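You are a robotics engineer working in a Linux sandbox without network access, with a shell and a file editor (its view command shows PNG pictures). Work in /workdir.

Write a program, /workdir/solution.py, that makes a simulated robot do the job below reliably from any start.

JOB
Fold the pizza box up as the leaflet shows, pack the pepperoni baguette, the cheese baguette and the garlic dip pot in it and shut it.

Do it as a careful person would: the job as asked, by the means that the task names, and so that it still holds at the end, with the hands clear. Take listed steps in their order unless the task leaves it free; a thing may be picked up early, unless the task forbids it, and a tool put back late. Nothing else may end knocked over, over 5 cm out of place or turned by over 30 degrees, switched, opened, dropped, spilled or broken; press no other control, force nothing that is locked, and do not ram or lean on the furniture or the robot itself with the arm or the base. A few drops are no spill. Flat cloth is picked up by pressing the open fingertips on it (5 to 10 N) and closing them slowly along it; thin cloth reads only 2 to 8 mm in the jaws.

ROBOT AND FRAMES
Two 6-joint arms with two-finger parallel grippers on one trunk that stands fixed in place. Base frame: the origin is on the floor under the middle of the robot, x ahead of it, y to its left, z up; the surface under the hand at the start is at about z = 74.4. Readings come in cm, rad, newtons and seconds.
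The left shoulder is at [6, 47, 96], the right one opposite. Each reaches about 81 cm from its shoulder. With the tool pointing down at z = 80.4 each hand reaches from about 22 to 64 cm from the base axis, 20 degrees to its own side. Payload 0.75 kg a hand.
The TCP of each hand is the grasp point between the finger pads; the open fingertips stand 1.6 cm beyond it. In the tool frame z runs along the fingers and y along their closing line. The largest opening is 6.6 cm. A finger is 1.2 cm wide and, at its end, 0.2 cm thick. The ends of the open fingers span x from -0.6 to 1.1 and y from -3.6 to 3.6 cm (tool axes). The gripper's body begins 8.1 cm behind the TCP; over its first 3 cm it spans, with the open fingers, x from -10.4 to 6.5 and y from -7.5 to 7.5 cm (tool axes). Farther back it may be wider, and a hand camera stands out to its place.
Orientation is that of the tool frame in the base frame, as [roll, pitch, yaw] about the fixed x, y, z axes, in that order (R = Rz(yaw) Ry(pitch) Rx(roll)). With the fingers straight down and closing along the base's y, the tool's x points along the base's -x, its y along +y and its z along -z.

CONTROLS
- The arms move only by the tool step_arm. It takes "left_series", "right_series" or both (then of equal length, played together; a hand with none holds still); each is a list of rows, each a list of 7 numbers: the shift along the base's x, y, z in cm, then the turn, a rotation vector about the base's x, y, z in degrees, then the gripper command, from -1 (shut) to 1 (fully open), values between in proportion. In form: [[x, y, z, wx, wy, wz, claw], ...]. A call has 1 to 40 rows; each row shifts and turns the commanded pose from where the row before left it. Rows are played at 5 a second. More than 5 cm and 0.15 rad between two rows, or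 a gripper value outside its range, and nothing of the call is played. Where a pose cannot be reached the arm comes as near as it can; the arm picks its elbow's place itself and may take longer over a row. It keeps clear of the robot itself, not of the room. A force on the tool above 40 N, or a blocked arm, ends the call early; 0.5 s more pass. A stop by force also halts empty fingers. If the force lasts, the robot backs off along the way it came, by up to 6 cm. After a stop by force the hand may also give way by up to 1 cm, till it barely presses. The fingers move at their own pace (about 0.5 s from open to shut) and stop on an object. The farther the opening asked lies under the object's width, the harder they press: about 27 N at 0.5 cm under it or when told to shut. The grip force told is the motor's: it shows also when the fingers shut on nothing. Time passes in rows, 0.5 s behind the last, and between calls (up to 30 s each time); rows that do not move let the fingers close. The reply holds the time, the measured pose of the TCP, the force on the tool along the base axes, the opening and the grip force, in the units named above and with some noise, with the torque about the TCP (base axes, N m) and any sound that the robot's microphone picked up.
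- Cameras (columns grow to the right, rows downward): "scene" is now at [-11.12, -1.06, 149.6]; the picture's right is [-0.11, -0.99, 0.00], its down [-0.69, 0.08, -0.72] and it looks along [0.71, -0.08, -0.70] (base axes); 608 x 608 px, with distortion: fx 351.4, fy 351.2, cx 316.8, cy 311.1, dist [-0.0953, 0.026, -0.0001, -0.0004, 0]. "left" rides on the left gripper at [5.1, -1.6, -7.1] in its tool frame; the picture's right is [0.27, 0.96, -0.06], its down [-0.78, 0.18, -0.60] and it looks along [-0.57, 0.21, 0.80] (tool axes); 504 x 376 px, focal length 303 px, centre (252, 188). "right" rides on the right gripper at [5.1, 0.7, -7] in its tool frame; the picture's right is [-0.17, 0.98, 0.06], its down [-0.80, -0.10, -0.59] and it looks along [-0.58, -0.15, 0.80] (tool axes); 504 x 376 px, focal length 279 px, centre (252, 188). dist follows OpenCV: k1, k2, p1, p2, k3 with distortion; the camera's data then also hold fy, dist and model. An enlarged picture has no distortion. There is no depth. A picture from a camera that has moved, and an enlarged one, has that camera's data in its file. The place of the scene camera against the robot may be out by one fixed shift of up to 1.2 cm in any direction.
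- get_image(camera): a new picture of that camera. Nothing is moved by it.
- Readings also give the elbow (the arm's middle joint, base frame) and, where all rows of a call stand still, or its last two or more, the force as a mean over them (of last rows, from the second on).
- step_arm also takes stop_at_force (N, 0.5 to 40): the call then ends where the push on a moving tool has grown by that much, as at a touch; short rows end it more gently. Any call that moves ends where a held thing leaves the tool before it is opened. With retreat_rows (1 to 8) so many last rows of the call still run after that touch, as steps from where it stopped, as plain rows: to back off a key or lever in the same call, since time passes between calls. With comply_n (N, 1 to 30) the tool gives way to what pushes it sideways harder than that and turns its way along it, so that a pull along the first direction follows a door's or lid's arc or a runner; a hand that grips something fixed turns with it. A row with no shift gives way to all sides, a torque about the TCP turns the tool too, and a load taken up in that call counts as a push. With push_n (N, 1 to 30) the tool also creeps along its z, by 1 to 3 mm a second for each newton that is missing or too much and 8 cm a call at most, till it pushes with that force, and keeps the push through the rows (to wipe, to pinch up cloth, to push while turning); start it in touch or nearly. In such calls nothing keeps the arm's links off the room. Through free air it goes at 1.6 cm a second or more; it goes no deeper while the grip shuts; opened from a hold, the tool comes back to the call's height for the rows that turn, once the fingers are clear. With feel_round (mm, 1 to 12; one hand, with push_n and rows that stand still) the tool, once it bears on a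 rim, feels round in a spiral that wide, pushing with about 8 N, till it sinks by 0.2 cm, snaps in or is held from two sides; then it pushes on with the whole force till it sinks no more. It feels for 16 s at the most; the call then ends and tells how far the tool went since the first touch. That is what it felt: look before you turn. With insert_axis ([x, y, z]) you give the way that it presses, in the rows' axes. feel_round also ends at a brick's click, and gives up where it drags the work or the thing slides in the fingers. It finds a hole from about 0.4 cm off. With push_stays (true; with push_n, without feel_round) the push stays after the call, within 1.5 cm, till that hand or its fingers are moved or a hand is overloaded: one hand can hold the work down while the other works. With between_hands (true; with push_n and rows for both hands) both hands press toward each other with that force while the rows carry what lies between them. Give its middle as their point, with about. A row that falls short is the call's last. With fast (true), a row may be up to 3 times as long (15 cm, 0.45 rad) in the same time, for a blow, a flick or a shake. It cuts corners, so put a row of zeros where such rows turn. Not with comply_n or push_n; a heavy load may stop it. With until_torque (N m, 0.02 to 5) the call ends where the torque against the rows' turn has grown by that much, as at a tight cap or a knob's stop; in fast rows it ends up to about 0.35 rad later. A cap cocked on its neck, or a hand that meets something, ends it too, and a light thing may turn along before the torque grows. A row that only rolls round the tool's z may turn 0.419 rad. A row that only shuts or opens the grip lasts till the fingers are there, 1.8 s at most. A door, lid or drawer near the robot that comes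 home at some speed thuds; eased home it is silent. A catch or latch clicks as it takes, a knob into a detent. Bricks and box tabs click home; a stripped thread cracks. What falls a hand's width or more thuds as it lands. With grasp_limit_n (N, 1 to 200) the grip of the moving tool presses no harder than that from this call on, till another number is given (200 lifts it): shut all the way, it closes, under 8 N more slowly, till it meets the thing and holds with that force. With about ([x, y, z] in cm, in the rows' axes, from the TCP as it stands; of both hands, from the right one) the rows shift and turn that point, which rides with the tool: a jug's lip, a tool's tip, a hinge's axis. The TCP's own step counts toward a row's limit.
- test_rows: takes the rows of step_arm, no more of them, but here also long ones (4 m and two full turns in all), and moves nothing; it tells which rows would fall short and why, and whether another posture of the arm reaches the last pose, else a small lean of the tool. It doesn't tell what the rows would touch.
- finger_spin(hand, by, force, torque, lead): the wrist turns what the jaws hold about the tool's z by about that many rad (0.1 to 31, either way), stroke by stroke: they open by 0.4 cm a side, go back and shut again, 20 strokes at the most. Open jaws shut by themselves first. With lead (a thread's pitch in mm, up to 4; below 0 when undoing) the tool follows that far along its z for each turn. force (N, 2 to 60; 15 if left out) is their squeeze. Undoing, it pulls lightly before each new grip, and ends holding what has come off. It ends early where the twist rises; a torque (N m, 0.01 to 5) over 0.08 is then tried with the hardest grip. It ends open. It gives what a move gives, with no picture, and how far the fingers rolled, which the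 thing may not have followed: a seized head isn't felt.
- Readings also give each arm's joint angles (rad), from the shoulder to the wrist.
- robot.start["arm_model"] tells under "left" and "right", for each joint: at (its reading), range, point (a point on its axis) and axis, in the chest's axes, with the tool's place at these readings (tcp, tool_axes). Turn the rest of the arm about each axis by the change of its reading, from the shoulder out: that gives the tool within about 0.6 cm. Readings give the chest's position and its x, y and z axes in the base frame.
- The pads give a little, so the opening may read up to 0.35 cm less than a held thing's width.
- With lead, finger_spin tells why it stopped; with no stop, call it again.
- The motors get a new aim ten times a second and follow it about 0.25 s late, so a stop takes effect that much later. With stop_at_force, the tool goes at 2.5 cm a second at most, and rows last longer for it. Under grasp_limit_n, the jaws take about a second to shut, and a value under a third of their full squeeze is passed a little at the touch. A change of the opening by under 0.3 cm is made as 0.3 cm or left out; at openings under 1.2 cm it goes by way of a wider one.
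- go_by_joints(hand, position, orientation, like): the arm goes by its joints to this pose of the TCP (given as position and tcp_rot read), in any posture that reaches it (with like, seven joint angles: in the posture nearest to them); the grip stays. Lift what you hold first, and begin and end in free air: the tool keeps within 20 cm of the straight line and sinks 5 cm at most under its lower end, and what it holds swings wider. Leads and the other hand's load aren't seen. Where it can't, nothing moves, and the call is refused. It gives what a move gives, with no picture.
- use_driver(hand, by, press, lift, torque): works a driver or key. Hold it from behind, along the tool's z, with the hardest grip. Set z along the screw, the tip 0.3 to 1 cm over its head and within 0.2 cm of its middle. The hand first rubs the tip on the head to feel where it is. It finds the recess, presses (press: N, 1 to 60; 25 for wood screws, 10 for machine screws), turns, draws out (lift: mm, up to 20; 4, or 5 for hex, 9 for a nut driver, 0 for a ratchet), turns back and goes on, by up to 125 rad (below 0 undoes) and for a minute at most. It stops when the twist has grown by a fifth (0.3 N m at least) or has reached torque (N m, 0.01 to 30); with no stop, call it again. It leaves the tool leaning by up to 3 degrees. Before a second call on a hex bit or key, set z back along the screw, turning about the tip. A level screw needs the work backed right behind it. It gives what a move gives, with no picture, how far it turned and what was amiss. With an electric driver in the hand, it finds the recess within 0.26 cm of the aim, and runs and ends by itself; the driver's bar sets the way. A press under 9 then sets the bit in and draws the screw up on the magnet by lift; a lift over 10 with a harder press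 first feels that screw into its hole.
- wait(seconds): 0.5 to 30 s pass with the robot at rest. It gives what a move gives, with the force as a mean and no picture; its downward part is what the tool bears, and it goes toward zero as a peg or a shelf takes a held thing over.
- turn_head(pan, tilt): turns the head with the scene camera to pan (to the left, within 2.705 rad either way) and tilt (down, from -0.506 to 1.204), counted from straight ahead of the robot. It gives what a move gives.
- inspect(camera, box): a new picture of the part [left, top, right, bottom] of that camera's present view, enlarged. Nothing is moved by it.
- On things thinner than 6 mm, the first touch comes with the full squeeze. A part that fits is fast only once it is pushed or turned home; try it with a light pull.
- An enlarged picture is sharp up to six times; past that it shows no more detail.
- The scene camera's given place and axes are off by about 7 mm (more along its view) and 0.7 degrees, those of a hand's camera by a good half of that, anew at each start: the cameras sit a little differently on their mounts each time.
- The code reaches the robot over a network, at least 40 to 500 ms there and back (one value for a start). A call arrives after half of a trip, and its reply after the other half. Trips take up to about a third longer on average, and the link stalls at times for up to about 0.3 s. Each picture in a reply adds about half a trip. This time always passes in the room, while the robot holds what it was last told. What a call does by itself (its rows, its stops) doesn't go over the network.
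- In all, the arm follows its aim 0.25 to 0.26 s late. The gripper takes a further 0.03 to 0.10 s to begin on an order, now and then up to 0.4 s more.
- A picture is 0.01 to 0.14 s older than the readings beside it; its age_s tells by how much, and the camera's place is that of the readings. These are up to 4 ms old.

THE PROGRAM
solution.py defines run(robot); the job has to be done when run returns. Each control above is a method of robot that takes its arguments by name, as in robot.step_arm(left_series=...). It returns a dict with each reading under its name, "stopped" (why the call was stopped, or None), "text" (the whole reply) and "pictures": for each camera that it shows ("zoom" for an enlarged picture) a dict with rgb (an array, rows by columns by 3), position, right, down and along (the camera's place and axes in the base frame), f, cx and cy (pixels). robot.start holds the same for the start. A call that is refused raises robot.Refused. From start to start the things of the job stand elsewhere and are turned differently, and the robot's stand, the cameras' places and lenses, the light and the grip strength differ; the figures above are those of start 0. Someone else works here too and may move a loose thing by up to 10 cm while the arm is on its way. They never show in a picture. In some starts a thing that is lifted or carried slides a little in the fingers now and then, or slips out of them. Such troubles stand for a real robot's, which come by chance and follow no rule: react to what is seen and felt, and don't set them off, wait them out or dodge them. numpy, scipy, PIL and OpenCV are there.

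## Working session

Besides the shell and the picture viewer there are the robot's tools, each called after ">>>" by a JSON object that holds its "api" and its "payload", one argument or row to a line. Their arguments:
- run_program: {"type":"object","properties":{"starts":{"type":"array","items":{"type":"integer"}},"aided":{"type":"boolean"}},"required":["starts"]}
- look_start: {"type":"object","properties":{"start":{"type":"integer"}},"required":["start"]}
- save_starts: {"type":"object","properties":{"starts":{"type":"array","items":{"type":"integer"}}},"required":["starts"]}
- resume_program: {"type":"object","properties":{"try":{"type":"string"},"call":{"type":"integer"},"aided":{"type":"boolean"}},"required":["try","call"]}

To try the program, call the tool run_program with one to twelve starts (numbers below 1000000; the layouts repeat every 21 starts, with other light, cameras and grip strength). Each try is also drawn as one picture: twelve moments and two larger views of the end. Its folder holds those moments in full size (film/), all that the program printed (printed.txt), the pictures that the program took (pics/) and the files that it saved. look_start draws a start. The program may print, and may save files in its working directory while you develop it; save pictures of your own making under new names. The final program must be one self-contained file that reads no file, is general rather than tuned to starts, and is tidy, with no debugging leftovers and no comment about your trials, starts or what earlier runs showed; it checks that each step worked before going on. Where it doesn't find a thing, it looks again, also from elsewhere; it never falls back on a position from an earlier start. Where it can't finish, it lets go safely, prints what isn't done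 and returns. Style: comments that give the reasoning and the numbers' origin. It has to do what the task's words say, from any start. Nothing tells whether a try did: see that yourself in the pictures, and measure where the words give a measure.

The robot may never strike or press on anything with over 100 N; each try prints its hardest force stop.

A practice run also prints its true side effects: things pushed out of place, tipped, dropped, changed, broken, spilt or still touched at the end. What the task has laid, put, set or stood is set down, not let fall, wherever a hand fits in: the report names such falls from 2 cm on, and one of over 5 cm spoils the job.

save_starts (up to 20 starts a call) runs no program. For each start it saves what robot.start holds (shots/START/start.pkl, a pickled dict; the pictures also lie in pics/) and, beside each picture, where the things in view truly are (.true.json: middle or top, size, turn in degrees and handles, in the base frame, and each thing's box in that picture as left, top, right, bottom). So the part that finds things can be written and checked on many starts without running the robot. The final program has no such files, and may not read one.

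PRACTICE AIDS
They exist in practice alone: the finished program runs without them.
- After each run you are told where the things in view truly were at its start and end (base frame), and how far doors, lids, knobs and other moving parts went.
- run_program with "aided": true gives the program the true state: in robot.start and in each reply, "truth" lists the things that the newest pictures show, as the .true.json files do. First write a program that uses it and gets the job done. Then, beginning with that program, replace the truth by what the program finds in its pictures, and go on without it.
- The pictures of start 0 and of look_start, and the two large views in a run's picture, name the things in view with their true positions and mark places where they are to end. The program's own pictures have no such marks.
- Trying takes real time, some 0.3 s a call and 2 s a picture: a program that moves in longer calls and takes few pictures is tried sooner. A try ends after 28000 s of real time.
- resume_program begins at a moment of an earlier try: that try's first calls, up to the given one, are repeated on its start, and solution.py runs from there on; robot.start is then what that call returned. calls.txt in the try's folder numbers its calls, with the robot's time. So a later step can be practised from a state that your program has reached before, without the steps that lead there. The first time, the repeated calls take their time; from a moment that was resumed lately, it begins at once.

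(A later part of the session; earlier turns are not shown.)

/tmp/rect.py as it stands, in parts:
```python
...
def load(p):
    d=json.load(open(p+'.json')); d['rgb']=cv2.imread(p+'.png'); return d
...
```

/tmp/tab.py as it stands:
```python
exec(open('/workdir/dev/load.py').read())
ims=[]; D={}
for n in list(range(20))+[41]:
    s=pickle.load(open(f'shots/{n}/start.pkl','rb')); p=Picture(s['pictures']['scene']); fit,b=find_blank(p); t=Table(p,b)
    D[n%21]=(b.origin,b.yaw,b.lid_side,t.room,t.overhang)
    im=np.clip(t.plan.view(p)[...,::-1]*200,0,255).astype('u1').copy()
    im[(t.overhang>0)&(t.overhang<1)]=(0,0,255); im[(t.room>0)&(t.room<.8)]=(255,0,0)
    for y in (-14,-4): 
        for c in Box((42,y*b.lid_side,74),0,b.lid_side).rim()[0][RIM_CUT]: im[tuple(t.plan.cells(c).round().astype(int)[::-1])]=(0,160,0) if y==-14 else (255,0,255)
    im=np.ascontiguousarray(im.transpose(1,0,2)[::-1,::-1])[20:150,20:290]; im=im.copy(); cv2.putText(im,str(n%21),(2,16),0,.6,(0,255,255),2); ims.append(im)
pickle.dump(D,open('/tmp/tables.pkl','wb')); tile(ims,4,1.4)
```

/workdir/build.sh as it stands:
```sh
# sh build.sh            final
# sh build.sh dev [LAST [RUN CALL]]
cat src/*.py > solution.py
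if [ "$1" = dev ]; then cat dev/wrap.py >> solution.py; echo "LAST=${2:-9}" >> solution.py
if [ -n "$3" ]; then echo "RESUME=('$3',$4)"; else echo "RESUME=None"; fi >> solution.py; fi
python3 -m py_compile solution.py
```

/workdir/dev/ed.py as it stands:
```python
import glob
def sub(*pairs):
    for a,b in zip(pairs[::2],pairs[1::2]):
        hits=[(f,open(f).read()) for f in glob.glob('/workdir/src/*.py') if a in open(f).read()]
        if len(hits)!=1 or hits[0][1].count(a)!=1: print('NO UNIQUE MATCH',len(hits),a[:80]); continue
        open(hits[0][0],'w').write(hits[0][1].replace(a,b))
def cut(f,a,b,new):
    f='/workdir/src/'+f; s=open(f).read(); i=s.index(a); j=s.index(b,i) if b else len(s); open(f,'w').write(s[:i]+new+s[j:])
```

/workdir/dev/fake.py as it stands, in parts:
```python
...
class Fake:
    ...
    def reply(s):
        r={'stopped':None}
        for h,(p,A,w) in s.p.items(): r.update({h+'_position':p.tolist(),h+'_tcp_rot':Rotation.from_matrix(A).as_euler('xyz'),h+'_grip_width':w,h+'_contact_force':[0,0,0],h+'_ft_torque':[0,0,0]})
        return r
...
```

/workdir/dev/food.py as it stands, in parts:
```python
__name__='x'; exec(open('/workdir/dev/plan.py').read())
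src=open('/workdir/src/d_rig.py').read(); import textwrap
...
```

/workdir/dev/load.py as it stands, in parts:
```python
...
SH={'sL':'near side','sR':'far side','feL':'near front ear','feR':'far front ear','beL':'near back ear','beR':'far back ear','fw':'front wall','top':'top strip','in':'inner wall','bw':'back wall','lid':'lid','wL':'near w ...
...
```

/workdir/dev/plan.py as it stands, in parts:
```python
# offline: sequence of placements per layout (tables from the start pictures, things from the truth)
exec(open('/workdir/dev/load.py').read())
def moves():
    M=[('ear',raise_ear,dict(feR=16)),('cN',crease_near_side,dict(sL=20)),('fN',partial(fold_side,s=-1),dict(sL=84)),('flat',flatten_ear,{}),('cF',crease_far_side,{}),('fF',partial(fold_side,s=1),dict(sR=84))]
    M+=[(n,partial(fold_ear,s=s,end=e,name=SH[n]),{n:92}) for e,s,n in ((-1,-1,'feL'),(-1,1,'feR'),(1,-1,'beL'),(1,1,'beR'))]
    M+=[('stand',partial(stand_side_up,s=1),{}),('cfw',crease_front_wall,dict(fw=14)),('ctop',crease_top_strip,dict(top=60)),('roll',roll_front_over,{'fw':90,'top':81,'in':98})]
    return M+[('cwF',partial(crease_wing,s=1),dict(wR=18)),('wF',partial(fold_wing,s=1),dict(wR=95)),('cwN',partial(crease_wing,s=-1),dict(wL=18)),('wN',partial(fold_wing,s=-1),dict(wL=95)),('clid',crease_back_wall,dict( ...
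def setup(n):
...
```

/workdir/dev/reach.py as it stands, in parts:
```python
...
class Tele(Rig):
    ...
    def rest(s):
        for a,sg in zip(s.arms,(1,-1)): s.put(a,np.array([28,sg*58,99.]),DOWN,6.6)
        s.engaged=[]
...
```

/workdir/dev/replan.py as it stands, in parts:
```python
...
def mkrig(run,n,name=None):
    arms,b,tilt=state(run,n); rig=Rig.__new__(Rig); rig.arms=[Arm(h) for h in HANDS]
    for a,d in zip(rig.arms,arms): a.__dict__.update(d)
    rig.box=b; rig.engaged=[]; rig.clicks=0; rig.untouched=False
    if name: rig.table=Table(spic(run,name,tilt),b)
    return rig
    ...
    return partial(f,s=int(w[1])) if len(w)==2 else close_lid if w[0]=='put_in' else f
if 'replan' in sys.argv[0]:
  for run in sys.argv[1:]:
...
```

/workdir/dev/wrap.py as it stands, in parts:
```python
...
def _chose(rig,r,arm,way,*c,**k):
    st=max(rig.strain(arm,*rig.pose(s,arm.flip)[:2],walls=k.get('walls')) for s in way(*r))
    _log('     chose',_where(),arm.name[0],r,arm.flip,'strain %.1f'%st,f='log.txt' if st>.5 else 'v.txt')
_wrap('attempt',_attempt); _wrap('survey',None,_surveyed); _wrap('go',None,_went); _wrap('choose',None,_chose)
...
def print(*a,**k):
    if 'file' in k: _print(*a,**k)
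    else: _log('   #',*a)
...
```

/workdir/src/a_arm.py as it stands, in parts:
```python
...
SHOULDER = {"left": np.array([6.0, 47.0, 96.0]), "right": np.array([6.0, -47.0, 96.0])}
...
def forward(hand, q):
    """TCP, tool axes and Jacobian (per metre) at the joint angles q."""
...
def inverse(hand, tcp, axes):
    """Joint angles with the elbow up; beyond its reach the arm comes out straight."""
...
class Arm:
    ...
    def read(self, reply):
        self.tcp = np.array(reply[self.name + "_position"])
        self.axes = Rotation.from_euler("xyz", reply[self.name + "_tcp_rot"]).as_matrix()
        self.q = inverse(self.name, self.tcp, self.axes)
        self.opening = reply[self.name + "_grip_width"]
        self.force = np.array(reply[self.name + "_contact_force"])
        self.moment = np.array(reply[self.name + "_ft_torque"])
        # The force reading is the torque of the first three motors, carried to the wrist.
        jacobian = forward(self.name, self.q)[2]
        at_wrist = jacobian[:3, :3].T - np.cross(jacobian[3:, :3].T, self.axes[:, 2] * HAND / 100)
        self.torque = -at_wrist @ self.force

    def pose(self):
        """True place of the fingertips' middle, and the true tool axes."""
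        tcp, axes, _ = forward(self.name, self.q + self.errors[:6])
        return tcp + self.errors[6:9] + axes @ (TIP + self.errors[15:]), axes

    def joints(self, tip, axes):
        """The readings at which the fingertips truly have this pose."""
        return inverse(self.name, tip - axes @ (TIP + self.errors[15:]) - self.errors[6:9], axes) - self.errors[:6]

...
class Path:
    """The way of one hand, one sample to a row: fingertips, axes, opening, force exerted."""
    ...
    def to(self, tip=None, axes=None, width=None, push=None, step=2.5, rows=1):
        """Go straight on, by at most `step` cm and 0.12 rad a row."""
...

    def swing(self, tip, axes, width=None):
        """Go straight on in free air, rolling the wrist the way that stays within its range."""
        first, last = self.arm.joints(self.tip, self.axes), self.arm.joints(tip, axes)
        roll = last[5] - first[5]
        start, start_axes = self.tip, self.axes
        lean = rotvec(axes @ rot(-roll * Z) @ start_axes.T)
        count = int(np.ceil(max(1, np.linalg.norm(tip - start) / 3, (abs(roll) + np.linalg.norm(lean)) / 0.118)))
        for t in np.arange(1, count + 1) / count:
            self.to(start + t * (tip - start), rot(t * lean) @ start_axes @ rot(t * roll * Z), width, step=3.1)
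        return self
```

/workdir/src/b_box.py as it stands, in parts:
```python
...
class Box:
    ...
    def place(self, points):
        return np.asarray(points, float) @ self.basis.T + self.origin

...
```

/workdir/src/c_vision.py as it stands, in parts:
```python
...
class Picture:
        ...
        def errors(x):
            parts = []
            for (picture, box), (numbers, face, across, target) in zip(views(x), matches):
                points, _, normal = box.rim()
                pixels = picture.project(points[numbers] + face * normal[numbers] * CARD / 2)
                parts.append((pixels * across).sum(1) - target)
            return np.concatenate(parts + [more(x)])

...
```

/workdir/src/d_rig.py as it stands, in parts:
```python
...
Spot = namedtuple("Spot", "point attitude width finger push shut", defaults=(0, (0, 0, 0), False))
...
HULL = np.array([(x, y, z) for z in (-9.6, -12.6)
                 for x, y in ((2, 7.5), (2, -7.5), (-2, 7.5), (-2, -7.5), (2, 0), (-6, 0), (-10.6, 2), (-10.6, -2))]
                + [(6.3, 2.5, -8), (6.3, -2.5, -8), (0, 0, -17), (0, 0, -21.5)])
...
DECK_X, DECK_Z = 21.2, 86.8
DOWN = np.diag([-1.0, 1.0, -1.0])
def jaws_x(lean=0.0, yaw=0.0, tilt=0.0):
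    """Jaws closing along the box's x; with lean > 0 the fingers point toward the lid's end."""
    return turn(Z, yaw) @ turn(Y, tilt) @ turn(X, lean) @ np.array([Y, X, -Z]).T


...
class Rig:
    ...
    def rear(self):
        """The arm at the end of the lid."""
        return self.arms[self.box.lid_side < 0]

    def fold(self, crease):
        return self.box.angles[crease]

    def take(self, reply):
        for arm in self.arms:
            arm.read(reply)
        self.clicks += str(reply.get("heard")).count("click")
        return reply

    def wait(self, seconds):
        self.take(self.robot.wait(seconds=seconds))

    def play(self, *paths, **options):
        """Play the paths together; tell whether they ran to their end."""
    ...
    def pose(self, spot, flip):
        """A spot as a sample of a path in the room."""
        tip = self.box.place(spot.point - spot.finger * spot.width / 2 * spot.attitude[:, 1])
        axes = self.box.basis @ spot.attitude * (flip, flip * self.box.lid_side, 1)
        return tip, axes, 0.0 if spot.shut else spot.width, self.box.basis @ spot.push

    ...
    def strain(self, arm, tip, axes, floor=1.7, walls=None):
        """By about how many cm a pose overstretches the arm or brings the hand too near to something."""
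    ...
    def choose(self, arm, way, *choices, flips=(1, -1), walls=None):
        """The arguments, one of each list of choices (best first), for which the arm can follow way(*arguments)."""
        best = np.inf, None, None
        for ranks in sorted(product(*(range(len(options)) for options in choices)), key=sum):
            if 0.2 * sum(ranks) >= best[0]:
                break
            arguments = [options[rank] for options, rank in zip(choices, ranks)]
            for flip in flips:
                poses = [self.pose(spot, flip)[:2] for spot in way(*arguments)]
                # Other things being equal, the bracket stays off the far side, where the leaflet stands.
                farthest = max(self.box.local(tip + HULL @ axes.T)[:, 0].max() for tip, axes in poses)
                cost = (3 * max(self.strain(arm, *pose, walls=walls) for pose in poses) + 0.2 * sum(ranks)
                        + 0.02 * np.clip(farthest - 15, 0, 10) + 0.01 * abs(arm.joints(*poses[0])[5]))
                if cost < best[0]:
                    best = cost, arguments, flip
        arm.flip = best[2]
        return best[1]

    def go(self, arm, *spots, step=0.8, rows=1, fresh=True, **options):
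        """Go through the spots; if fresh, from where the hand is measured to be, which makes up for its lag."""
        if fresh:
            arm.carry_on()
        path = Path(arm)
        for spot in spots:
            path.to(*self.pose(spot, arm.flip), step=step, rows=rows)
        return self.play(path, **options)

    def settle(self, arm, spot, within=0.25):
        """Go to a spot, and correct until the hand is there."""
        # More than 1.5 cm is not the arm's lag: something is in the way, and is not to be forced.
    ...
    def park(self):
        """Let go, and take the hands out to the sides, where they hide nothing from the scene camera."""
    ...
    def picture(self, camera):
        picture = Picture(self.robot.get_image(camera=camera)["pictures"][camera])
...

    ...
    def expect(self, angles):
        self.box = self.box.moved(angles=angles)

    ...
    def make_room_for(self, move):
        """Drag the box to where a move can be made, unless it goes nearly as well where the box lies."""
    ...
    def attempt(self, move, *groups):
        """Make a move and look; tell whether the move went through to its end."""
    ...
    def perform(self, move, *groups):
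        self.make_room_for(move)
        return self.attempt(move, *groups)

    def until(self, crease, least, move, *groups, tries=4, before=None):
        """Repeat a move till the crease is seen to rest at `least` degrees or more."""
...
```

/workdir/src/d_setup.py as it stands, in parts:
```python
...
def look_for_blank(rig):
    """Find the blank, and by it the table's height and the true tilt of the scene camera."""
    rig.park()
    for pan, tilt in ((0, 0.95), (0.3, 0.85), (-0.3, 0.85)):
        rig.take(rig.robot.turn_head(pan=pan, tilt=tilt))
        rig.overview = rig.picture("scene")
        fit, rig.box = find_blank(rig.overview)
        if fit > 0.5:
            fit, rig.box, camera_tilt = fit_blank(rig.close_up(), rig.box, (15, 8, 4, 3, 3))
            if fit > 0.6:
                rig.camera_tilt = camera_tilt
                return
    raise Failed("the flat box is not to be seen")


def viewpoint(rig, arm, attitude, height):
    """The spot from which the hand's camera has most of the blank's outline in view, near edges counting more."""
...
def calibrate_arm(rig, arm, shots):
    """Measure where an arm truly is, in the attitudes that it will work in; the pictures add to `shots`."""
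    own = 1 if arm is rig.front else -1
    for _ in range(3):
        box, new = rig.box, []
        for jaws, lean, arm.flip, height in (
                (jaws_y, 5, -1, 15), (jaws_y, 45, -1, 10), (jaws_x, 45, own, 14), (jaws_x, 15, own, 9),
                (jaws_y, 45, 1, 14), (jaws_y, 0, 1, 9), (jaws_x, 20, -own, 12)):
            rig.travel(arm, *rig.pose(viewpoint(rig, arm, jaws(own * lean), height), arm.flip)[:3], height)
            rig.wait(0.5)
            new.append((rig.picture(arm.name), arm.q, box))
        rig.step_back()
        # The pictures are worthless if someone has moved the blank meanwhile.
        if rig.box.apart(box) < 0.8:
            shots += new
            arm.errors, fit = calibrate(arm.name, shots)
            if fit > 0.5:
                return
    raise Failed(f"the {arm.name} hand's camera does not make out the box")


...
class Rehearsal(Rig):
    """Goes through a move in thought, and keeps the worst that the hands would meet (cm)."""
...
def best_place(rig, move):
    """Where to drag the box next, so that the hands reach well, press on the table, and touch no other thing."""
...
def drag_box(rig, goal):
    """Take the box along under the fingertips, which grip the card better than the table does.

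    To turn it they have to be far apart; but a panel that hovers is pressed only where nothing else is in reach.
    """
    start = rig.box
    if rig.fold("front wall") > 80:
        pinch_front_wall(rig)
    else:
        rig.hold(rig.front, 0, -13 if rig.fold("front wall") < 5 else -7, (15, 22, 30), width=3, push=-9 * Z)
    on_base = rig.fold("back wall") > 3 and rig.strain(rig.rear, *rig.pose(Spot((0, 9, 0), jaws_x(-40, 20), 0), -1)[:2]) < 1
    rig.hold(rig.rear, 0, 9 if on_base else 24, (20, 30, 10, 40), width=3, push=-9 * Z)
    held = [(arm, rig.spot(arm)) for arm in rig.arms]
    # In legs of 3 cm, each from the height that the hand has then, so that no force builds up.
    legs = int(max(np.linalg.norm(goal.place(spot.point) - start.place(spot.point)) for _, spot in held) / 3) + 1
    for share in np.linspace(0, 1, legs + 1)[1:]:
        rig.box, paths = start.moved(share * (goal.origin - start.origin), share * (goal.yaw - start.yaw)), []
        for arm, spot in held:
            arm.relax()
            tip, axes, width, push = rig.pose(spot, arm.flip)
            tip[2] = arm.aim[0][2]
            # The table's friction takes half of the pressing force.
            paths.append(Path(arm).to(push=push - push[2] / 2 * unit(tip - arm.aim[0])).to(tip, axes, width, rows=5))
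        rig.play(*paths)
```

```bash
cd /workdir && ls runs/066_start118/st*.pkl | sed 's/.*st//;s/.pkl//' | sort -n | head -4 | tr '\n' ' '; cat > dev/sw.py <<'E'
# offline: swings of the calibration tour; reports wrist jumps, least q5, least hull height, deck
sys_argv=__import__('sys').argv
exec(open('/workdir/dev/replan.py').read().split("if 'replan'")[0])
def report(rig,arm,path):
    Q=np.array([arm.joints(*arm.aim)]+[arm.joints(s[0],s[1]) for s in path.samples]); H=np.array([s[0]+HULL@s[1].T for s in path.samples])
    deck=np.minimum(DECK_X+arm.errors[6]-H[...,0],DECK_Z+arm.errors[8]-H[...,2]).max()
    return dict(n=len(Q),jump=np.abs(np.diff(Q,axis=0)).max(),q5=Q[:,4].min(),low=H[...,2].min()-rig.box.origin[2],deck=deck,end=Q[-1])
def tour(rig,arm,show=False):
    own=1 if arm is rig.front else -1; out=[]; sg=1 if arm.name=='left' else -1; rest=np.array([28,sg*58,99.])
    arm.aim=(rest,DOWN)
    for jaws,lean,arm.flip,height in ((jaws_y, 5, -1, 15), (jaws_y, 45, -1, 10), (jaws_x, 45, own, 14), (jaws_x, 15, own, 9),(jaws_y, 45, 1, 14), (jaws_y, 0, 1, 9), (jaws_x, 20, -own, 12)):
        tip,axes,w=rig.pose(viewpoint(rig,arm,jaws(own*lean),height),arm.flip)[:3]
        p=Path(arm); level=rig.box.origin[2]+height
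        if p.tip[2]<level: p.to([*p.tip[:2],level])
        p.swing(tip,axes,w); out.append(report(rig,arm,p)); arm.aim=(tip,axes)
        if show: print(arm.name,tip.round(),{k:np.round(v,2).tolist() for k,v in out[-1].items()},'strain %.1f'%rig.strain(arm,tip,axes,7))
    out.append(report(rig,arm,Path(arm).swing(rest,DOWN)))
    return out
if len(sys_argv)==3:
    rig=mkrig(sys_argv[1],int(sys_argv[2]))
    for arm in rig.arms: tour(rig,arm,True)
E
n=$(ls runs/066_start118/st*.pkl | sed 's/.*st//;s/.pkl//' | sort -n | sed -n 2p); python3 dev/sw.py 066_start118 $n
cat > /tmp/t.py <<'E'
exec(open('/workdir/dev/replan.py').read().split("if 'replan'")[0])
rig=mkrig('066_start116',752)
print('on_base strain',terms(rig,rig.rear,*rig.pose(Spot((0, 9, 0), jaws_x(-40, 20), 0), -1)[:2])[0],N)
E
python3 /tmp/t.py
```

```text
0 4 56 70 left [31. 23. 89.] {'n': 24, 'jump': 0.09, 'q5': 0.96, 'low': 22.75, 'deck': -11.34, 'end': [-0.75, 0.03, 2.07, -0.03, 0.96, 1.9]} strain 0.0
left [30. 26. 84.] {'n': 55, 'jump': 0.09, 'q5': 0.46, 'low': 11.48, 'deck': 0.52, 'end': [-0.47, -0.05, 2.72, -2.06, 0.46, -2.16]} strain 0.0
left [ 28. -13.  88.] {'n': 70, 'jump': 3.5, 'q5': 0.0, 'low': 13.16, 'deck': -0.6, 'end': [-1.28, 0.62, 1.42, 0.46, 0.36, 2.55]} strain 0.0
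left [34. 18. 83.] {'n': 56, 'jump': 0.11, 'q5': 0.36, 'low': 13.22, 'deck': -0.64, 'end': [-0.76, 0.23, 2.07, -0.14, 0.6, -2.74]} strain 0.0
left [12. 15. 88.] {'n': 70, 'jump': 0.09, 'q5': 0.41, 'low': 14.06, 'deck': -1.49, 'end': [-1.66, -0.22, 2.67, 1.56, 0.42, 2.69]} strain 0.0
left [17.  5. 83.] {'n': 56, 'jump': 0.09, 'q5': 0.42, 'low': 14.18, 'deck': -1.6, 'end': [-1.3, 0.44, 1.7, -0.0, 1.01, -1.81]} strain 0.0
left [22. 28. 86.] {'n': 28, 'jump': 0.12, 'q5': 0.52, 'low': 17.36, 'deck': -4.79, 'end': [-0.81, -0.36, 2.65, -0.17, 0.52, 0.37]} strain 0.0
right [31. -1. 89.] {'n': 33, 'jump': 0.1, 'q5': 1.14, 'low': 22.75, 'deck': -11.68, 'end': [1.04, 0.61, 1.18, 0.08, 1.31, -2.64]} strain 0.0
right [ 51. -24.  84.] {'n': 56, 'jump': 0.1, 'q5': 1.26, 'low': 11.48, 'deck': -10.86, 'end': [0.18, 0.83, 1.17, 0.73, 1.49, 2.61]} strain 0.0
right [ 48. -19.  88.] {'n': 17, 'jump': 0.11, 'q5': 1.45, 'low': 13.17, 'deck': -23.23, 'end': [0.29, 0.72, 1.24, 0.77, 1.45, 1.14]} strain 0.0
right [ 43. -15.  83.] {'n': 10, 'jump': 0.06, 'q5': 1.08, 'low': 13.55, 'deck': -15.28, 'end': [0.59, 0.57, 1.48, 0.3, 1.08, 1.51]} strain 0.0
right [ 38. -32.  88.] {'n': 31, 'jump': 0.08, 'q5': 1.08, 'low': 15.48, 'deck': -13.46, 'end': [0.06, 0.37, 1.87, 0.7, 1.38, -0.77]} strain 0.0
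right [17.  5. 83.] {'n': 30, 'jump': 0.07, 'q5': 1.08, 'low': 15.54, 'deck': -4.43, 'end': [1.35, 0.75, 1.13, -0.0, 1.26, 0.83]} strain 0.0
right [ 54. -29.  86.] {'n': 38, 'jump': 0.09, 'q5': 1.15, 'low': 17.36, 'deck': -5.93, 'end': [0.22, 0.71, 1.14, 0.34, 1.41, -1.94]} strain 0.0
on_base strain [0.02 0.   0.   0.   0.   0.   0.   0.   1.16 0.  ] ['soft', 'reach', 'shoulder', 'sing', 'q4hi', 'q3', 'q5', 'deck', 'floor', 'other']
```

```bash
cd /workdir && mkdir -p bak/066 && cp src/*.py bak/066/ && cat > /tmp/e.py <<'E'
exec(open('/workdir/dev/ed.py').read())
s=open('/workdir/src/a_arm.py').read()
i=s.index('    def swing(')
s=s[:i]+'''    def swing(self, tip, axes, width=None):
        """Go straight on in free air. The wrist's joints turn evenly, so that it neither winds up nor snaps over."""
        arm, start = self.arm, self.tip
        q = arm.joints(start, self.axes)
        wrist = (arm.joints(tip, axes) - q)[3:]
        count = int(np.ceil(max(1, np.linalg.norm(tip - start) / 3, np.abs(wrist).sum() / 0.118)))
        for point in np.linspace(start, tip, count + 1)[1:-1]:
            q[3:] += wrist / count
            # Newton's method on the first three joints brings the fingertips back on their line.
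            for _ in range(2):
                lag = (point - arm.pose(q)[0]) / 100
                q[:3] += np.linalg.lstsq(forward(arm.name, q)[2][:3, :3], lag, rcond=0.03)[0]
            self.to(point, arm.pose(q)[1], width, step=3.1)
        return self.to(tip, axes, width, step=3.1)
'''
open('/workdir/src/a_arm.py','w').write(s)
sub('''    def pose(self):
        """True place of the fingertips' middle, and the true tool axes."""
        tcp, axes, _ = forward(self.name, self.q + self.errors[:6])
''','''    def pose(self, q=None):
        """True place of the fingertips' middle and the true tool axes, now or at other readings."""
        tcp, axes, _ = forward(self.name, (self.q if q is None else q) + self.errors[:6])
''')
E
python3 /tmp/e.py; cat > dev/sw2.py <<'E'
# offline: all swings of a layout, old against new
import sys; args=sys.argv[1:]; sys.argv=['x']; __name__='x'
exec(open('/workdir/dev/sw.py').read()); exec(open('/workdir/dev/plan.py').read().split("exec(open('/workdir/dev/load.py').read())")[1])
o=open('/workdir/bak/066/a_arm.py').read(); ns=dict(globals()); exec(textwrap.dedent(o[o.index('    def swing('):]),ns); OLD,NEW=ns['swing'],Path.swing
REC=[]
class Sw(Rehearsal):
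    def travel(s,arm,tip,axes,width,height):
        level=s.box.origin[2]+height; r=[]
        ot,oa=s.arms[arm is s.arms[0]].pose(); oh=ot+np.vstack([HULL,[0,0,0],[0,0,-5]])@oa.T
        for f in (OLD,NEW):
            p=Path(arm)
            if p.tip[2]<level: p.to([*p.tip[:2],level])
            k=len(p.samples); f(p,np.array([*tip[:2],max(level,tip[2])]),axes,width); full=p.samples
            d=report(s,arm,p); H=np.array([x[0]+HULL@x[1].T for x in full[k:]]).reshape(-1,3)
            r.append([d['n'],d['jump'],d['q5'],H[:,2].min()-s.box.origin[2],d['deck'],cdist(H,oh).min(),H[:,0].max()])
        REC.append((NAME,arm.name[0],r))
for n in map(int,args):
    rig=setup(n); REC.clear(); T=[]
    for f in (OLD,NEW):
        Path.swing=f; t=[d for a in rig.arms for d in tour(rig,copy.copy(a)) ] if 0 else []
        for a in rig.arms:
            aim=a.aim; t+=tour(rig,a); a.aim=aim
        T.append('jump %.2f q5 %.2f low %.1f deck %.1f n %d'%(max(d['jump'] for d in t),min(d['q5'] for d in t),min(d['low'] for d in t),max(d['deck'] for d in t),sum(d['n'] for d in t)))
    print(n,'tour old',T[0],'| new',T[1])
    for NAME,m,a in moves():
        for _ in range(4):
            b=best_place(rig,m)
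            if b is rig.box: break
            rig.box=b
        r=Sw(rig,rig.box,m); NAME+='-park'
        for arm,sg in zip(r.arms,(1,-1)): r.travel(arm,np.array([28,sg*58,99.]),DOWN,None,13)
        rig.expect({SH[k]:v for k,v in a.items()})
    for name,h,(o,w) in REC:
        if w[1]>.3 or o[1]>.3 or w[3]<min(o[3]-1,9) or w[4]>max(o[4]+.3,0) or w[5]<min(o[5]-.5,5) or w[6]>max(o[6]+1,66): print('  ',name,h,np.round(o,1),np.round(w,1))
E
(python3 dev/sw2.py 13 17 > /tmp/a.txt & python3 dev/sw2.py 14 11 > /tmp/b.txt & python3 dev/sw2.py 12 7 > /tmp/c.txt; wait); cat /tmp/a.txt /tmp/b.txt /tmp/c.txt; nproc
```

```text
13 tour old jump 0.27 q5 0.20 low 11.5 deck 1.2 n 508 | new jump 0.27 q5 0.36 low 10.4 deck 2.0 n 618
17 tour old jump 0.14 q5 0.34 low 11.5 deck -0.2 n 422 | new jump 0.15 q5 0.34 low 11.5 deck -0.2 n 481
14 tour old jump 0.12 q5 0.40 low 11.5 deck -2.4 n 473 | new jump 0.11 q5 0.40 low 11.5 deck -2.5 n 530
11 tour old jump 0.11 q5 0.45 low 11.5 deck -2.2 n 486 | new jump 0.10 q5 0.45 low 11.5 deck -2.1 n 601
12 tour old jump 0.14 q5 0.45 low 11.5 deck -3.5 n 464 | new jump 0.11 q5 0.45 low 11.5 deck -3.5 n 486
7 tour old jump 0.13 q5 0.32 low 11.5 deck -0.8 n 392 | new jump 0.14 q5 0.36 low 11.5 deck -0.8 n 457
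2
```

```bash
cd /workdir && cat > solution.py <<'E'
import numpy as np
def run(robot):
    s=robot.wait(seconds=.5); print(s['left_joint angles'],s['left_position'],s['right_joint angles'])
    for like in ([0.46,-0.33,2.2,0,1.27,0.46],[0.46,-0.33,2.2,0,1.27,0.46,0]):
        try:
            r=robot.go_by_joints(hand='left',position=[28,58,100.5],orientation=[np.pi,0,np.pi],like=like); print(r['text'][:700]); break
        except robot.Refused as e: print('refused',e)
E
```

```text
(no output)
```

>>> {"api": "resume_program", "payload": {
  "try": "066_start118",
  "call": 56,
  "aided": true
}}

```text
start 118: the program ran to its end; ended at 135 s after 3 calls; force stops 0; side effects: none; picture: runs/067_start118/film.png
truly, at the start (base frame, cm): pizza box middle [42.5, -9.9, 73.4], turned 30.0 degrees; pepperoni baguette middle [43.2, -41.0, 74.6], turned 31.0 degrees; pizza box inside top [42.4, -9.7, 73.6], turned 30.0 degrees; cheese baguette middle [49.6, -48.3, 74.6], turned 55.0 degrees; garlic dip pot middle [35.3, 44.9, 74.6], turned 150.0 degrees; baking tray middle [45.3, -44.9, 73.8], turned 58.0 degrees; pizza box left front ear middle [38.1, -27.6, 73.4], turned to -0.0 degrees (shut 90.0, open 0.0); pizza box inner wall middle [51.6, -26.0, 73.4], turned to 0.0 degrees (shut 90.0, open 0.0); pizza box wall top middle [50.3, -23.6, 73.4], turned to 0.0 degrees (shut 90.0, open 0.0); pizza box back wall middle [36.0, 1.5, 73.4], turned to -0.0 degrees (shut 90.0, open 0.0); pizza box lid middle [29.8, 12.4, 73.4], turned to 0.0 degrees (shut 90.0, open 0.0); pizza box left back ear middle [25.1, -4.8, 73.4], turned to 0.0 degrees (shut 90.0, open 0.0); pizza box left lid wing middle [19.5, 6.9, 73.4], turned to 0.0 degrees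 (shut 90.0, open 0.0); pizza box front wall middle [48.9, -21.3, 73.4], turned to -0.0 degrees (shut 90.0, open 0.0); pizza box right lid wing middle [39.7, 18.4, 73.4], turned to 0.0 degrees (shut 90.0, open 0.0); pizza box right back ear middle [46.9, 7.6, 73.4], turned to 0.0 degrees (shut 90.0, open 0.0)
truly, at the end (base frame, cm): pizza box middle [42.5, -9.9, 73.4], turned 30.0 degrees; pepperoni baguette middle [43.2, -41.0, 74.6], turned 31.0 degrees; pizza box inside top [42.4, -9.7, 73.6], turned 30.0 degrees; cheese baguette middle [49.6, -48.3, 74.6], turned 55.0 degrees; garlic dip pot middle [35.3, 44.9, 74.6], turned 150.0 degrees; baking tray middle [45.3, -44.9, 73.8], turned 58.0 degrees; pizza box left front ear middle [38.1, -27.6, 73.4], turned to -0.0 degrees (shut 90.0, open 0.0); pizza box inner wall middle [51.6, -26.0, 73.4], turned to 0.0 degrees (shut 90.0, open 0.0); pizza box wall top middle [50.3, -23.6, 73.4], turned to 0.0 degrees (shut 90.0, open 0.0); pizza box front wall middle [48.9, -21.3, 73.4], turned to -0.0 degrees (shut 90.0, open 0.0); pizza box left side middle [31.5, -16.1, 73.4], turned to 0.0 degrees (shut 90.0, open 0.0); pizza box right front ear middle [59.9, -15.2, 73.4], turned to -0.0 degrees (shut 90.0, open 0.0); pizza box right side middle [53.4, -3.7, 73.4], turned to 0.0 degrees (shut 90.0, open 0.0); pizza box left back ear middle [25.1, -4.8, 73.4], turned to 0.0 degrees (shut 90.0, open 0.0); pizza box lid flap middle [23.8, 22.9, 73.4], turned to 0.0 degrees (shut 90.0, open 0.0); burger sauce bottle flip lid middle [88.1, -53.4, 93.8], turned to -0.0 degrees (shut 0.0, open 150.0)
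truly, parts that move: pizza box left front ear turns from 90 (shut) to 0 (open) degrees: -0 at the start, -0 to -0 on the way, -0 at the end; pizza box inner wall turns from 90 (shut) to 0 (open) degrees: 0 at the start, 0 to 0 on the way, 0 at the end; pizza box wall top turns from 90 (shut) to 0 (open) degrees: 0 at the start, 0 to 0 on the way, 0 at the end; pizza box back wall turns from 90 (shut) to 0 (open) degrees: -0 at the start, -0 to -0 on the way, -0 at the end; pizza box lid turns from 90 (shut) to 0 (open) degrees: 0 at the start, 0 to 0 on the way, 0 at the end; pizza box left back ear turns from 90 (shut) to 0 (open) degrees: 0 at the start, 0 to 0 on the way, 0 at the end; pizza box left lid wing turns from 90 (shut) to 0 (open) degrees: 0 at the start, 0 to 0 on the way, 0 at the end; pizza box front wall turns from 90 (shut) to 0 (open) degrees: -0 at the start, -0 to -0 on the way, -0 at the end
[0.552, -0.536, 0.0, 2.47, 3.06, -1.103, -2.714] [23.79, 37.78, 94.36] [0.103, 0.307, 0.0, 1.635, 0.227, 1.311, -1.393]
refused like must be a list of 7 entries
time: 134.5
left_position: [27.78, 57.71, 100.05]
left_tcp_rot: [-3.131, -0.009, 3.135]
left_contact_force: [-6.0, -3.8, -4.4]
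left_ft_torque: [0.02, -0.3, 0.01]
left_grip_width: 6.59
left_gripper_force: 0.1
left_joint angles: [-0.461, -0.354, 0.0, 2.133, 0.005, 1.377, -0.469]
left_elbow: [1.69, 44.91, 126.22]
right_position: [45.98, -38.49, 92.46]
right_tcp_rot: [2.985, 0.187, -1.733]
right_contact_force: [16.3, 1.7, -0.3]
right_ft_torque: [0.05, 0.34, 0.07]
right_grip_width: 6.59
right_gripper_force: 0.1
right_joint angles: [0.103, 0.307, 0.0, 1.637, 0.227, 1.311, -1.393]
right_elbow: [20.7, -45.49, 122.78]
chest position: [0.0, 0.01, 95.99]
chest axes: [[1.0, 0.0, 0.0], [0.0, 1.0, 0.0], [
```

```bash
cd /workdir && cat > /tmp/e.py <<'E'
exec(open('/workdir/dev/ed.py').read())
sub('''        self.opening = reply[self.name + "_grip_width"]
''','''        # A wrist that is bent the other way reaches the same pose, but not the ones that are planned from it.
        self.bent_back = reply[self.name + "_joint angles"][-2] < 0
        self.opening = reply[self.name + "_grip_width"]
''')
sub('''            path = Path(arm)
            if np.linalg.norm(path.tip - rest) > 5:
                paths.append(''','''            path = Path(arm)
            if arm.bent_back:
                self.play(path.to([*path.tip[:2], max(rest[2], level + 5)]))
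                self.take(self.robot.go_by_joints(hand=arm.name, position=rest.tolist(), orientation=[np.pi, 0, np.pi],
                                                  like=np.insert(inverse(arm.name, rest, DOWN), 2, 0).tolist()))
            elif np.linalg.norm(path.tip - rest) > 5:
                paths.append(''')
sub('''                cost = (3 * max(self.strain(arm, *pose, walls=walls) for pose in poses) + 0.2 * sum(ranks)
                        + 0.02 * np.clip(farthest - 15, 0, 10) + 0.01 * abs(arm.joints(*poses[0])[5]))
''','''                # The wrist cannot roll on from one end of its range to the other.
                rolls = [arm.joints(*pose)[5] for pose in poses]
                cost = (3 * max(self.strain(arm, *pose, walls=walls) for pose in poses) + 0.2 * sum(ranks)
                        + 0.02 * np.clip(farthest - 15, 0, 10) + 0.01 * abs(rolls[0]) + 20 * any(abs(np.diff(rolls)) > 4))
''')
sub('''    on_base = rig.fold("back wall") > 3 and rig.strain(rig.rear, *rig.pose(Spot((0, 9, 0), jaws_x(-40, 20), 0), -1)[:2]) < 1
''','''    # A leaning hand reaches 73 cm from its shoulder.
    on_base = rig.fold("back wall") > 3 and np.linalg.norm(start.place((0, 9, 0)) - SHOULDER[rig.rear.name]) < 73
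''')
sub('''        self.make_room_for(move)
        return self.attempt(move, *groups)
''','''        self.make_room_for(move)
        # The margins in strain() add up to about 7 cm; beyond them the hand would run into something.
        return max(Rehearsal(self, self.box, move).worst.values()) < 7 and self.attempt(move, *groups)
''')
sub('''            rig.wait(0.5)
            new.append((rig.picture(arm.name), arm.q, box))
''','''            rig.wait(0.5)
            if arm.bent_back:
                rig.park()
            else:
                new.append((rig.picture(arm.name), arm.q, box))
''')
sub('''            rig.park()
            print(f"Stopped''','''            with suppress(robot.Refused):
                rig.park()
            print(f"Stopped''')
E
python3 /tmp/e.py; sh build.sh dev; grep -h "chose" runs/06[0-6]_*/log.txt | awk '$NF>3' | sort | uniq -c | head -20
```

```text
      1      chose crease_near_side r [] 1 strain 11.7
      1      chose crease_near_side r [] 1 strain 11.9
      1      chose crease_near_side r [] 1 strain 12.2
      1      chose crease_near_side r [] 1 strain 12.5
      1      chose drag_box l [10, 10] 1 strain 3.9
      1      chose drag_box l [40, 30] 1 strain 4.9
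      1      chose drag_box l [40, 30] 1 strain 5.4
      1      chose drag_box l [40, 30] 1 strain 7.3
      1      chose drag_box l [40, 30] 1 strain 7.5
      6      chose put_in l [40, 0, 30, 0] 1 strain 10.2
      1      chose raise_lid l [] -1 strain 4.6
      1      chose raise_lid l [] -1 strain 5.2
      1      chose raise_lid l [] 1 strain 3.8
      1      chose raise_lid l [] 1 strain 6.8
```

>>> {"api": "run_program", "payload": {
  "starts": [118,116,123,124,125],
  "aided": true
}}

```text
start 118: the simulator could not run this start; take another

start 116: the simulator could not run this start; take another

start 123: the simulator could not run this start; take another

start 124: the simulator could not run this start; take another

start 125: the simulator could not run this start; take another
```

```bash
cd /workdir; df -h /workdir /tmp | cat; du -sh runs shots; ls -la runs | tail -8; ls runs/068* 2>/dev/null | head; free -m; python3 -c "
import importlib.util,sys
s=importlib.util.spec_from_file_location('s','solution.py'); m=importlib.util.module_from_spec(s); s.loader.exec_module(m); print('imports', m.run)"
```

```text
Filesystem      Size  Used Avail Use% Mounted on
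/dev/vda        252G  4.1G   78G   5% /
/dev/vda        252G  4.1G   78G   5% /
2.6G	runs
115M	shots
drwxr-xr-x  4 agent agent 4096 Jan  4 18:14 066_start118
drwxr-xr-x  4 agent agent 4096 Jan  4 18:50 066_start121
drwxr-xr-x  4 agent agent 4096 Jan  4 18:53 066_start122
drwxr-xr-x  4 agent agent 4096 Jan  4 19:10 067_start118
drwxr-xr-x  4 agent agent 4096 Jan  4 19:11 068_start116
drwxr-xr-x  4 agent agent 4096 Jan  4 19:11 068_start118
drwxr-xr-x  4 agent agent 4096 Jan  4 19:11 068_start123
drwxr-xr-x  4 agent agent 4096 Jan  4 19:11 068_start125
runs/068_start116:
log.txt
pics
printed.txt
solution.py
st0.pkl
st4.pkl
v.txt

runs/068_start118:
               total        used        free      shared  buff/cache   available
Mem:            3984         352        3529          13         341        3632
Swap:              0           0           0
imports <function run at 0x7fa3a482dda0>
```

```bash
cd /workdir && for d in runs/068*; do echo "## $d"; ls -la --time-style=full-iso $d | awk '{print $7,$9}' | cut -c1-8,19- | tr '\n' ' '; echo; tail -4 $d/log.txt; cat $d/printed.txt | tail -5; ls $d/pics | tail -2; done
```

```text
## runs/068_start116
  19:11:50 . 19:11:51 .. 19:12:00 .link 19:11:54 log.txt 19:12:00 pics 19:11:42 printed.txt 19:11:42 solution.py 19:11:43 st0.pkl 19:11:50 st4.pkl 19:11:54 v.txt 
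@0 STEP set_up
food 26,19:4.3/0.49 32,-46:5.4/0.90 33,-39:5.3/0.39 82,36:6.1/0.79
011_left.json
011_left.png
## runs/068_start118
  19:11:43 . 19:11:51 .. 19:11:59 .link 19:11:47 log.txt 19:11:59 pics 19:11:35 printed.txt 19:11:35 solution.py 19:11:36 st0.pkl 19:11:43 st4.pkl 19:11:47 v.txt 
@0 STEP set_up
food 35,46:4.4/0.37 43,-39:5.6/0.76 49,-46:6.0/0.36 82,47:5.6/0.83
016_left.json
016_left.png
## runs/068_start123
  19:11:59 . 19:11:51 .. 19:12:01 .link 19:11:52 log.txt 19:12:01 pics 19:11:51 printed.txt 19:11:51 solution.py 19:11:52 st0.pkl 19:11:59 st4.pkl 19:11:52 v.txt 
@0 STEP set_up
006_zoom.json
006_zoom.png
## runs/068_start125
  19:11:59 . 19:11:51 .. 19:12:01 .link 19:11:51 log.txt 19:12:01 pics 19:11:51 printed.txt 19:11:51 solution.py 19:11:51 st0.pkl 19:11:59 st4.pkl 19:11:51 v.txt 
@0 STEP set_up
006_zoom.json
006_zoom.png
```

>>> {"api": "run_program", "payload": {
  "starts": [139,137],
  "aided": true
}}

```text
start 139: the program ran to its end; ended at 2010 s after 826 calls; force stops 1, the hardest at 40 N; side effects: none; picture: runs/069_start139/film.png
truly, at the start (base frame, cm): pizza box middle [42.5, -9.9, 73.4], turned 30.0 degrees; pepperoni baguette middle [43.2, -41.0, 74.6], turned 31.0 degrees; pizza box inside top [42.4, -9.7, 73.6], turned 30.0 degrees; cheese baguette middle [49.6, -48.3, 74.6], turned 55.0 degrees; garlic dip pot middle [35.3, 44.9, 74.6], turned 150.0 degrees; pizza box back wall middle [36.0, 1.5, 73.4], turned to -0.0 degrees (shut 90.0, open 0.0); pizza box left back ear middle [25.1, -4.8, 73.4], turned to 0.0 degrees (shut 90.0, open 0.0); pizza box lid middle [29.8, 12.4, 73.4], turned to 0.0 degrees (shut 90.0, open 0.0); pizza box left lid wing middle [19.5, 6.9, 73.4], turned to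 0.0 degrees (shut 90.0, open 0.0); pizza box left front ear middle [38.1, -27.6, 73.4], turned to -0.0 degrees (shut 90.0, open 0.0); baking tray middle [45.3, -44.9, 73.8], turned 58.0 degrees; pizza box inner wall middle [51.6, -26.0, 73.4], turned to 0.0 degrees (shut 90.0, open 0.0); pizza box wall top middle [50.3, -23.6, 73.4], turned to 0.0 degrees (shut 90.0, open 0.0); pizza box front wall middle [48.9, -21.3, 73.4], turned to -0.0 degrees (shut 90.0, open 0.0); pizza box right back ear middle [46.9, 7.6, 73.4], turned to 0.0 degrees (shut 90.0, open 0.0); pizza box right lid wing middle [39.7, 18.4, 73.4], turned to 0.0 degrees (shut 90.0, open 0.0)
truly, at the end (base frame, cm): pizza box middle [42.1, -9.4, 73.4], turned 0.0 degrees; garlic dip pot middle [42.3, -3.7, 74.9], turned 151.0 degrees; baking tray middle [45.3, -44.9, 73.8], turned 58.0 degrees
truly, parts that move: pizza box back wall turns from 90 (shut) to 0 (open) degrees: -0 at the start, -0.1 to 90.6 on the way, 87.5 at the end; pizza box left back ear turns from 90 (shut) to 0 (open) degrees: 0 at the start, -13.3 to 172 on the way, 89.4 at the end; pizza box lid turns from 90 (shut) to 0 (open) degrees: 0 at the start, -3.2 to 94 on the way, 94 at the end; pizza box left lid wing turns from 90 (shut) to 0 (open) degrees: 0 at the start, 0 to 154.4 on the way, 90.2 at the end; pizza box left front ear turns from 90 (shut) to 0 (open) degrees: -0 at the start, -13.3 to 172 on the way, 89.6 at the end; pizza box inner wall turns from 90 (shut) to 0 (open) degrees: 0 at the start, 0 to 103.4 on the way, 93.2 at the end; pizza box wall top turns from 90 (shut) to 0 (open) degrees: 0 at the start, -0.1 to 102.4 on the way, 86 at the end; pizza box front wall turns from 90 (shut) to 0 (open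) degrees: -0 at the start, -1.5 to 90.8 on the way, 89.4 at the end

start 137: the program ran to its end; ended at 2173 s after 849 calls; force stops 0; side effects: none; picture: runs/069_start137/film.png
truly, at the start (base frame, cm): pizza box middle [36.1, -9.1, 73.5], turned -15.0 degrees; pepperoni baguette middle [33.3, -46.5, 74.6], turned -25.0 degrees; pizza box inside top [36.2, -8.9, 73.6], turned -15.0 degrees; cheese baguette middle [35.2, -39.5, 74.6], turned 163.0 degrees; garlic dip pot middle [27.7, 20.2, 74.5], turned 157.0 degrees; pizza box left side middle [24.0, -5.9, 73.5], turned to 0.0 degrees (shut 90.0, open 0.0); pizza box left back ear middle [27.3, 6.7, 73.5], turned to 0.0 degrees (shut 90.0, open 0.0); pizza box back wall middle [39.4, 3.5, 73.5], turned to -0.0 degrees (shut 90.0, open 0.0); baking tray middle [34.1, -44.2, 73.8], turned -32.0 degrees; pizza box inner wall middle [31.4, -27.0, 73.5], turned to 0.0 degrees (shut 90.0, open 0.0); pizza box wall top middle [32.1, -24.4, 73.5], turned to 0.0 degrees (shut 90.0, open 0.0); pizza box front wall middle [32.8, -21.8, 73.5], turned to -0.0 degrees (shut 90.0, open 0.0); pizza box left lid wing middle [31.5, 18.9, 73.5], turned to 0.0 degrees (shut 90.0, open 0.0); pizza box lid middle [42.6, 15.7, 73.5], turned to 0.0 degrees (shut 90.0, open 0.0); pizza box right side middle [48.3, -12.3, 73.5], turned to 0.0 degrees (shut 90.0, open 0.0); pizza box right front ear middle [44.9, -25.1, 73.5], turned to -0.0 degrees (shut 90.0, open 0.0)
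truly, at the end (base frame, cm): pizza box middle [43.5, -7.0, 73.5], turned -5.0 degrees; garlic dip pot middle [44.1, -1.0, 74.8], turned -99.0 degrees; baking tray middle [34.1, -44.2, 73.9], turned -32.0 degrees
truly, parts that move: pizza box left side turns from 90 (shut) to 0 (open) degrees: 0 at the start, 0 to 139.9 on the way, 89.5 at the end; pizza box left back ear turns from 90 (shut) to 0 (open) degrees: 0 at the start, -11.3 to 172 on the way, 89.4 at the end; pizza box back wall turns from 90 (shut) to 0 (open) degrees: -0 at the start, -1.2 to 90.7 on the way, 87.5 at the end; pizza box inner wall turns from 90 (shut) to 0 (open) degrees: 0 at the start, 0 to 109.2 on the way, 92.9 at the end; pizza box wall top turns from 90 (shut) to 0 (open) degrees: 0 at the start, 0 to 103.4 on the way, 86.2 at the end; pizza box front wall turns from 90 (shut) to 0 (open) degrees: -0 at the start, -1.6 to 91 on the way, 89.4 at the end; pizza box left lid wing turns from 90 (shut) to 0 (open) degrees: 0 at the start, 0 to 162 on the way, 96.3 at the end; pizza box lid turns from 90 (shut) to 0 (open) degrees: 0 at the start, -2.3 to 93.6 on the way, 93.6 at the end
```

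```bash
cd /workdir; mkdir -p bak/069; cp src/*.py bak/069/; cat > ev.py <<'E'
# only the noteworthy events of a dev run: retries, stops, repeats, end state
import sys,glob,re
for d in sorted(glob.glob(f'/workdir/runs/{sys.argv[1]}*')):
    L=open(d+'/log.txt').read().split('\n'); out=[]; last=None; drags=0; cur=''
    for l in L:
        m=re.match(r'@(\d+) t=\d+ (.*)',l)
        if m:
            name=re.sub(r'\(.*','',m[2]).strip(); cur='@'+m[1]+' '+name
            if 'drag' in name: drags+=1; continue
            if name==last: out.append('AGAIN '+cur+' after'+res)
            last=name
        elif l.startswith('   ='):
            if 'drag' not in cur: res=re.sub(r' p\d+$','',re.sub(' +',' ',l[4:]))
            if 'POSERR' in l: out.append(cur+re.sub(' +',' ',l))
        elif 'click' in l: pass
        elif l.startswith(('   !','   #')): out.append(re.sub(' +',' ',l).replace('stopped stopped in ','').replace('Letting go and looking again','RETRY')[:75])
        elif 'chose' in l and float(l.split()[-1])>2: out.append(l.strip())
        elif l.startswith(('END','Trace','  File')) or 'Error' in l: out.append(l)
    print('##',d.split('/')[-1],drags,'drags |',' | '.join(out)[:2500])
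E
python3 ev.py 069
```

```text
## 069_start137 7 drags | AGAIN @591 fold_wing -1 after [ 45. -18.3] 2 bw=-0(0) wL=88(87) | AGAIN @672 fold_flap after [ 45.3 -19.3] 1 bw=11(12) flap=56(55) |  # The box is folded, packed and shut. | END 849 t=2172 sL=90 sR=91 feL=90 feR=90 beL=89 beR=90 fw=89 top=86 in=93 bw=88 lid=94 wL=96 wR=101 flap=86
## 069_start139 6 drags |  ! 25 calibrate_arm left hand row 28 (row 28: the arm would meet the robot' |  ! 50 calibrate_arm right hand row 20 (row 20: the arm would meet the robot |  ! 451 roll_front_over row 2 (right hand): the force on the tool passed its |  # The box is folded, packed and shut. | END 826 t=2010 sL=90 sR=91 feL=90 feR=90 beL=89 beR=90 fw=89 top=86 in=93 bw=88 lid=94 wL=90 wR=96 flap=86
```

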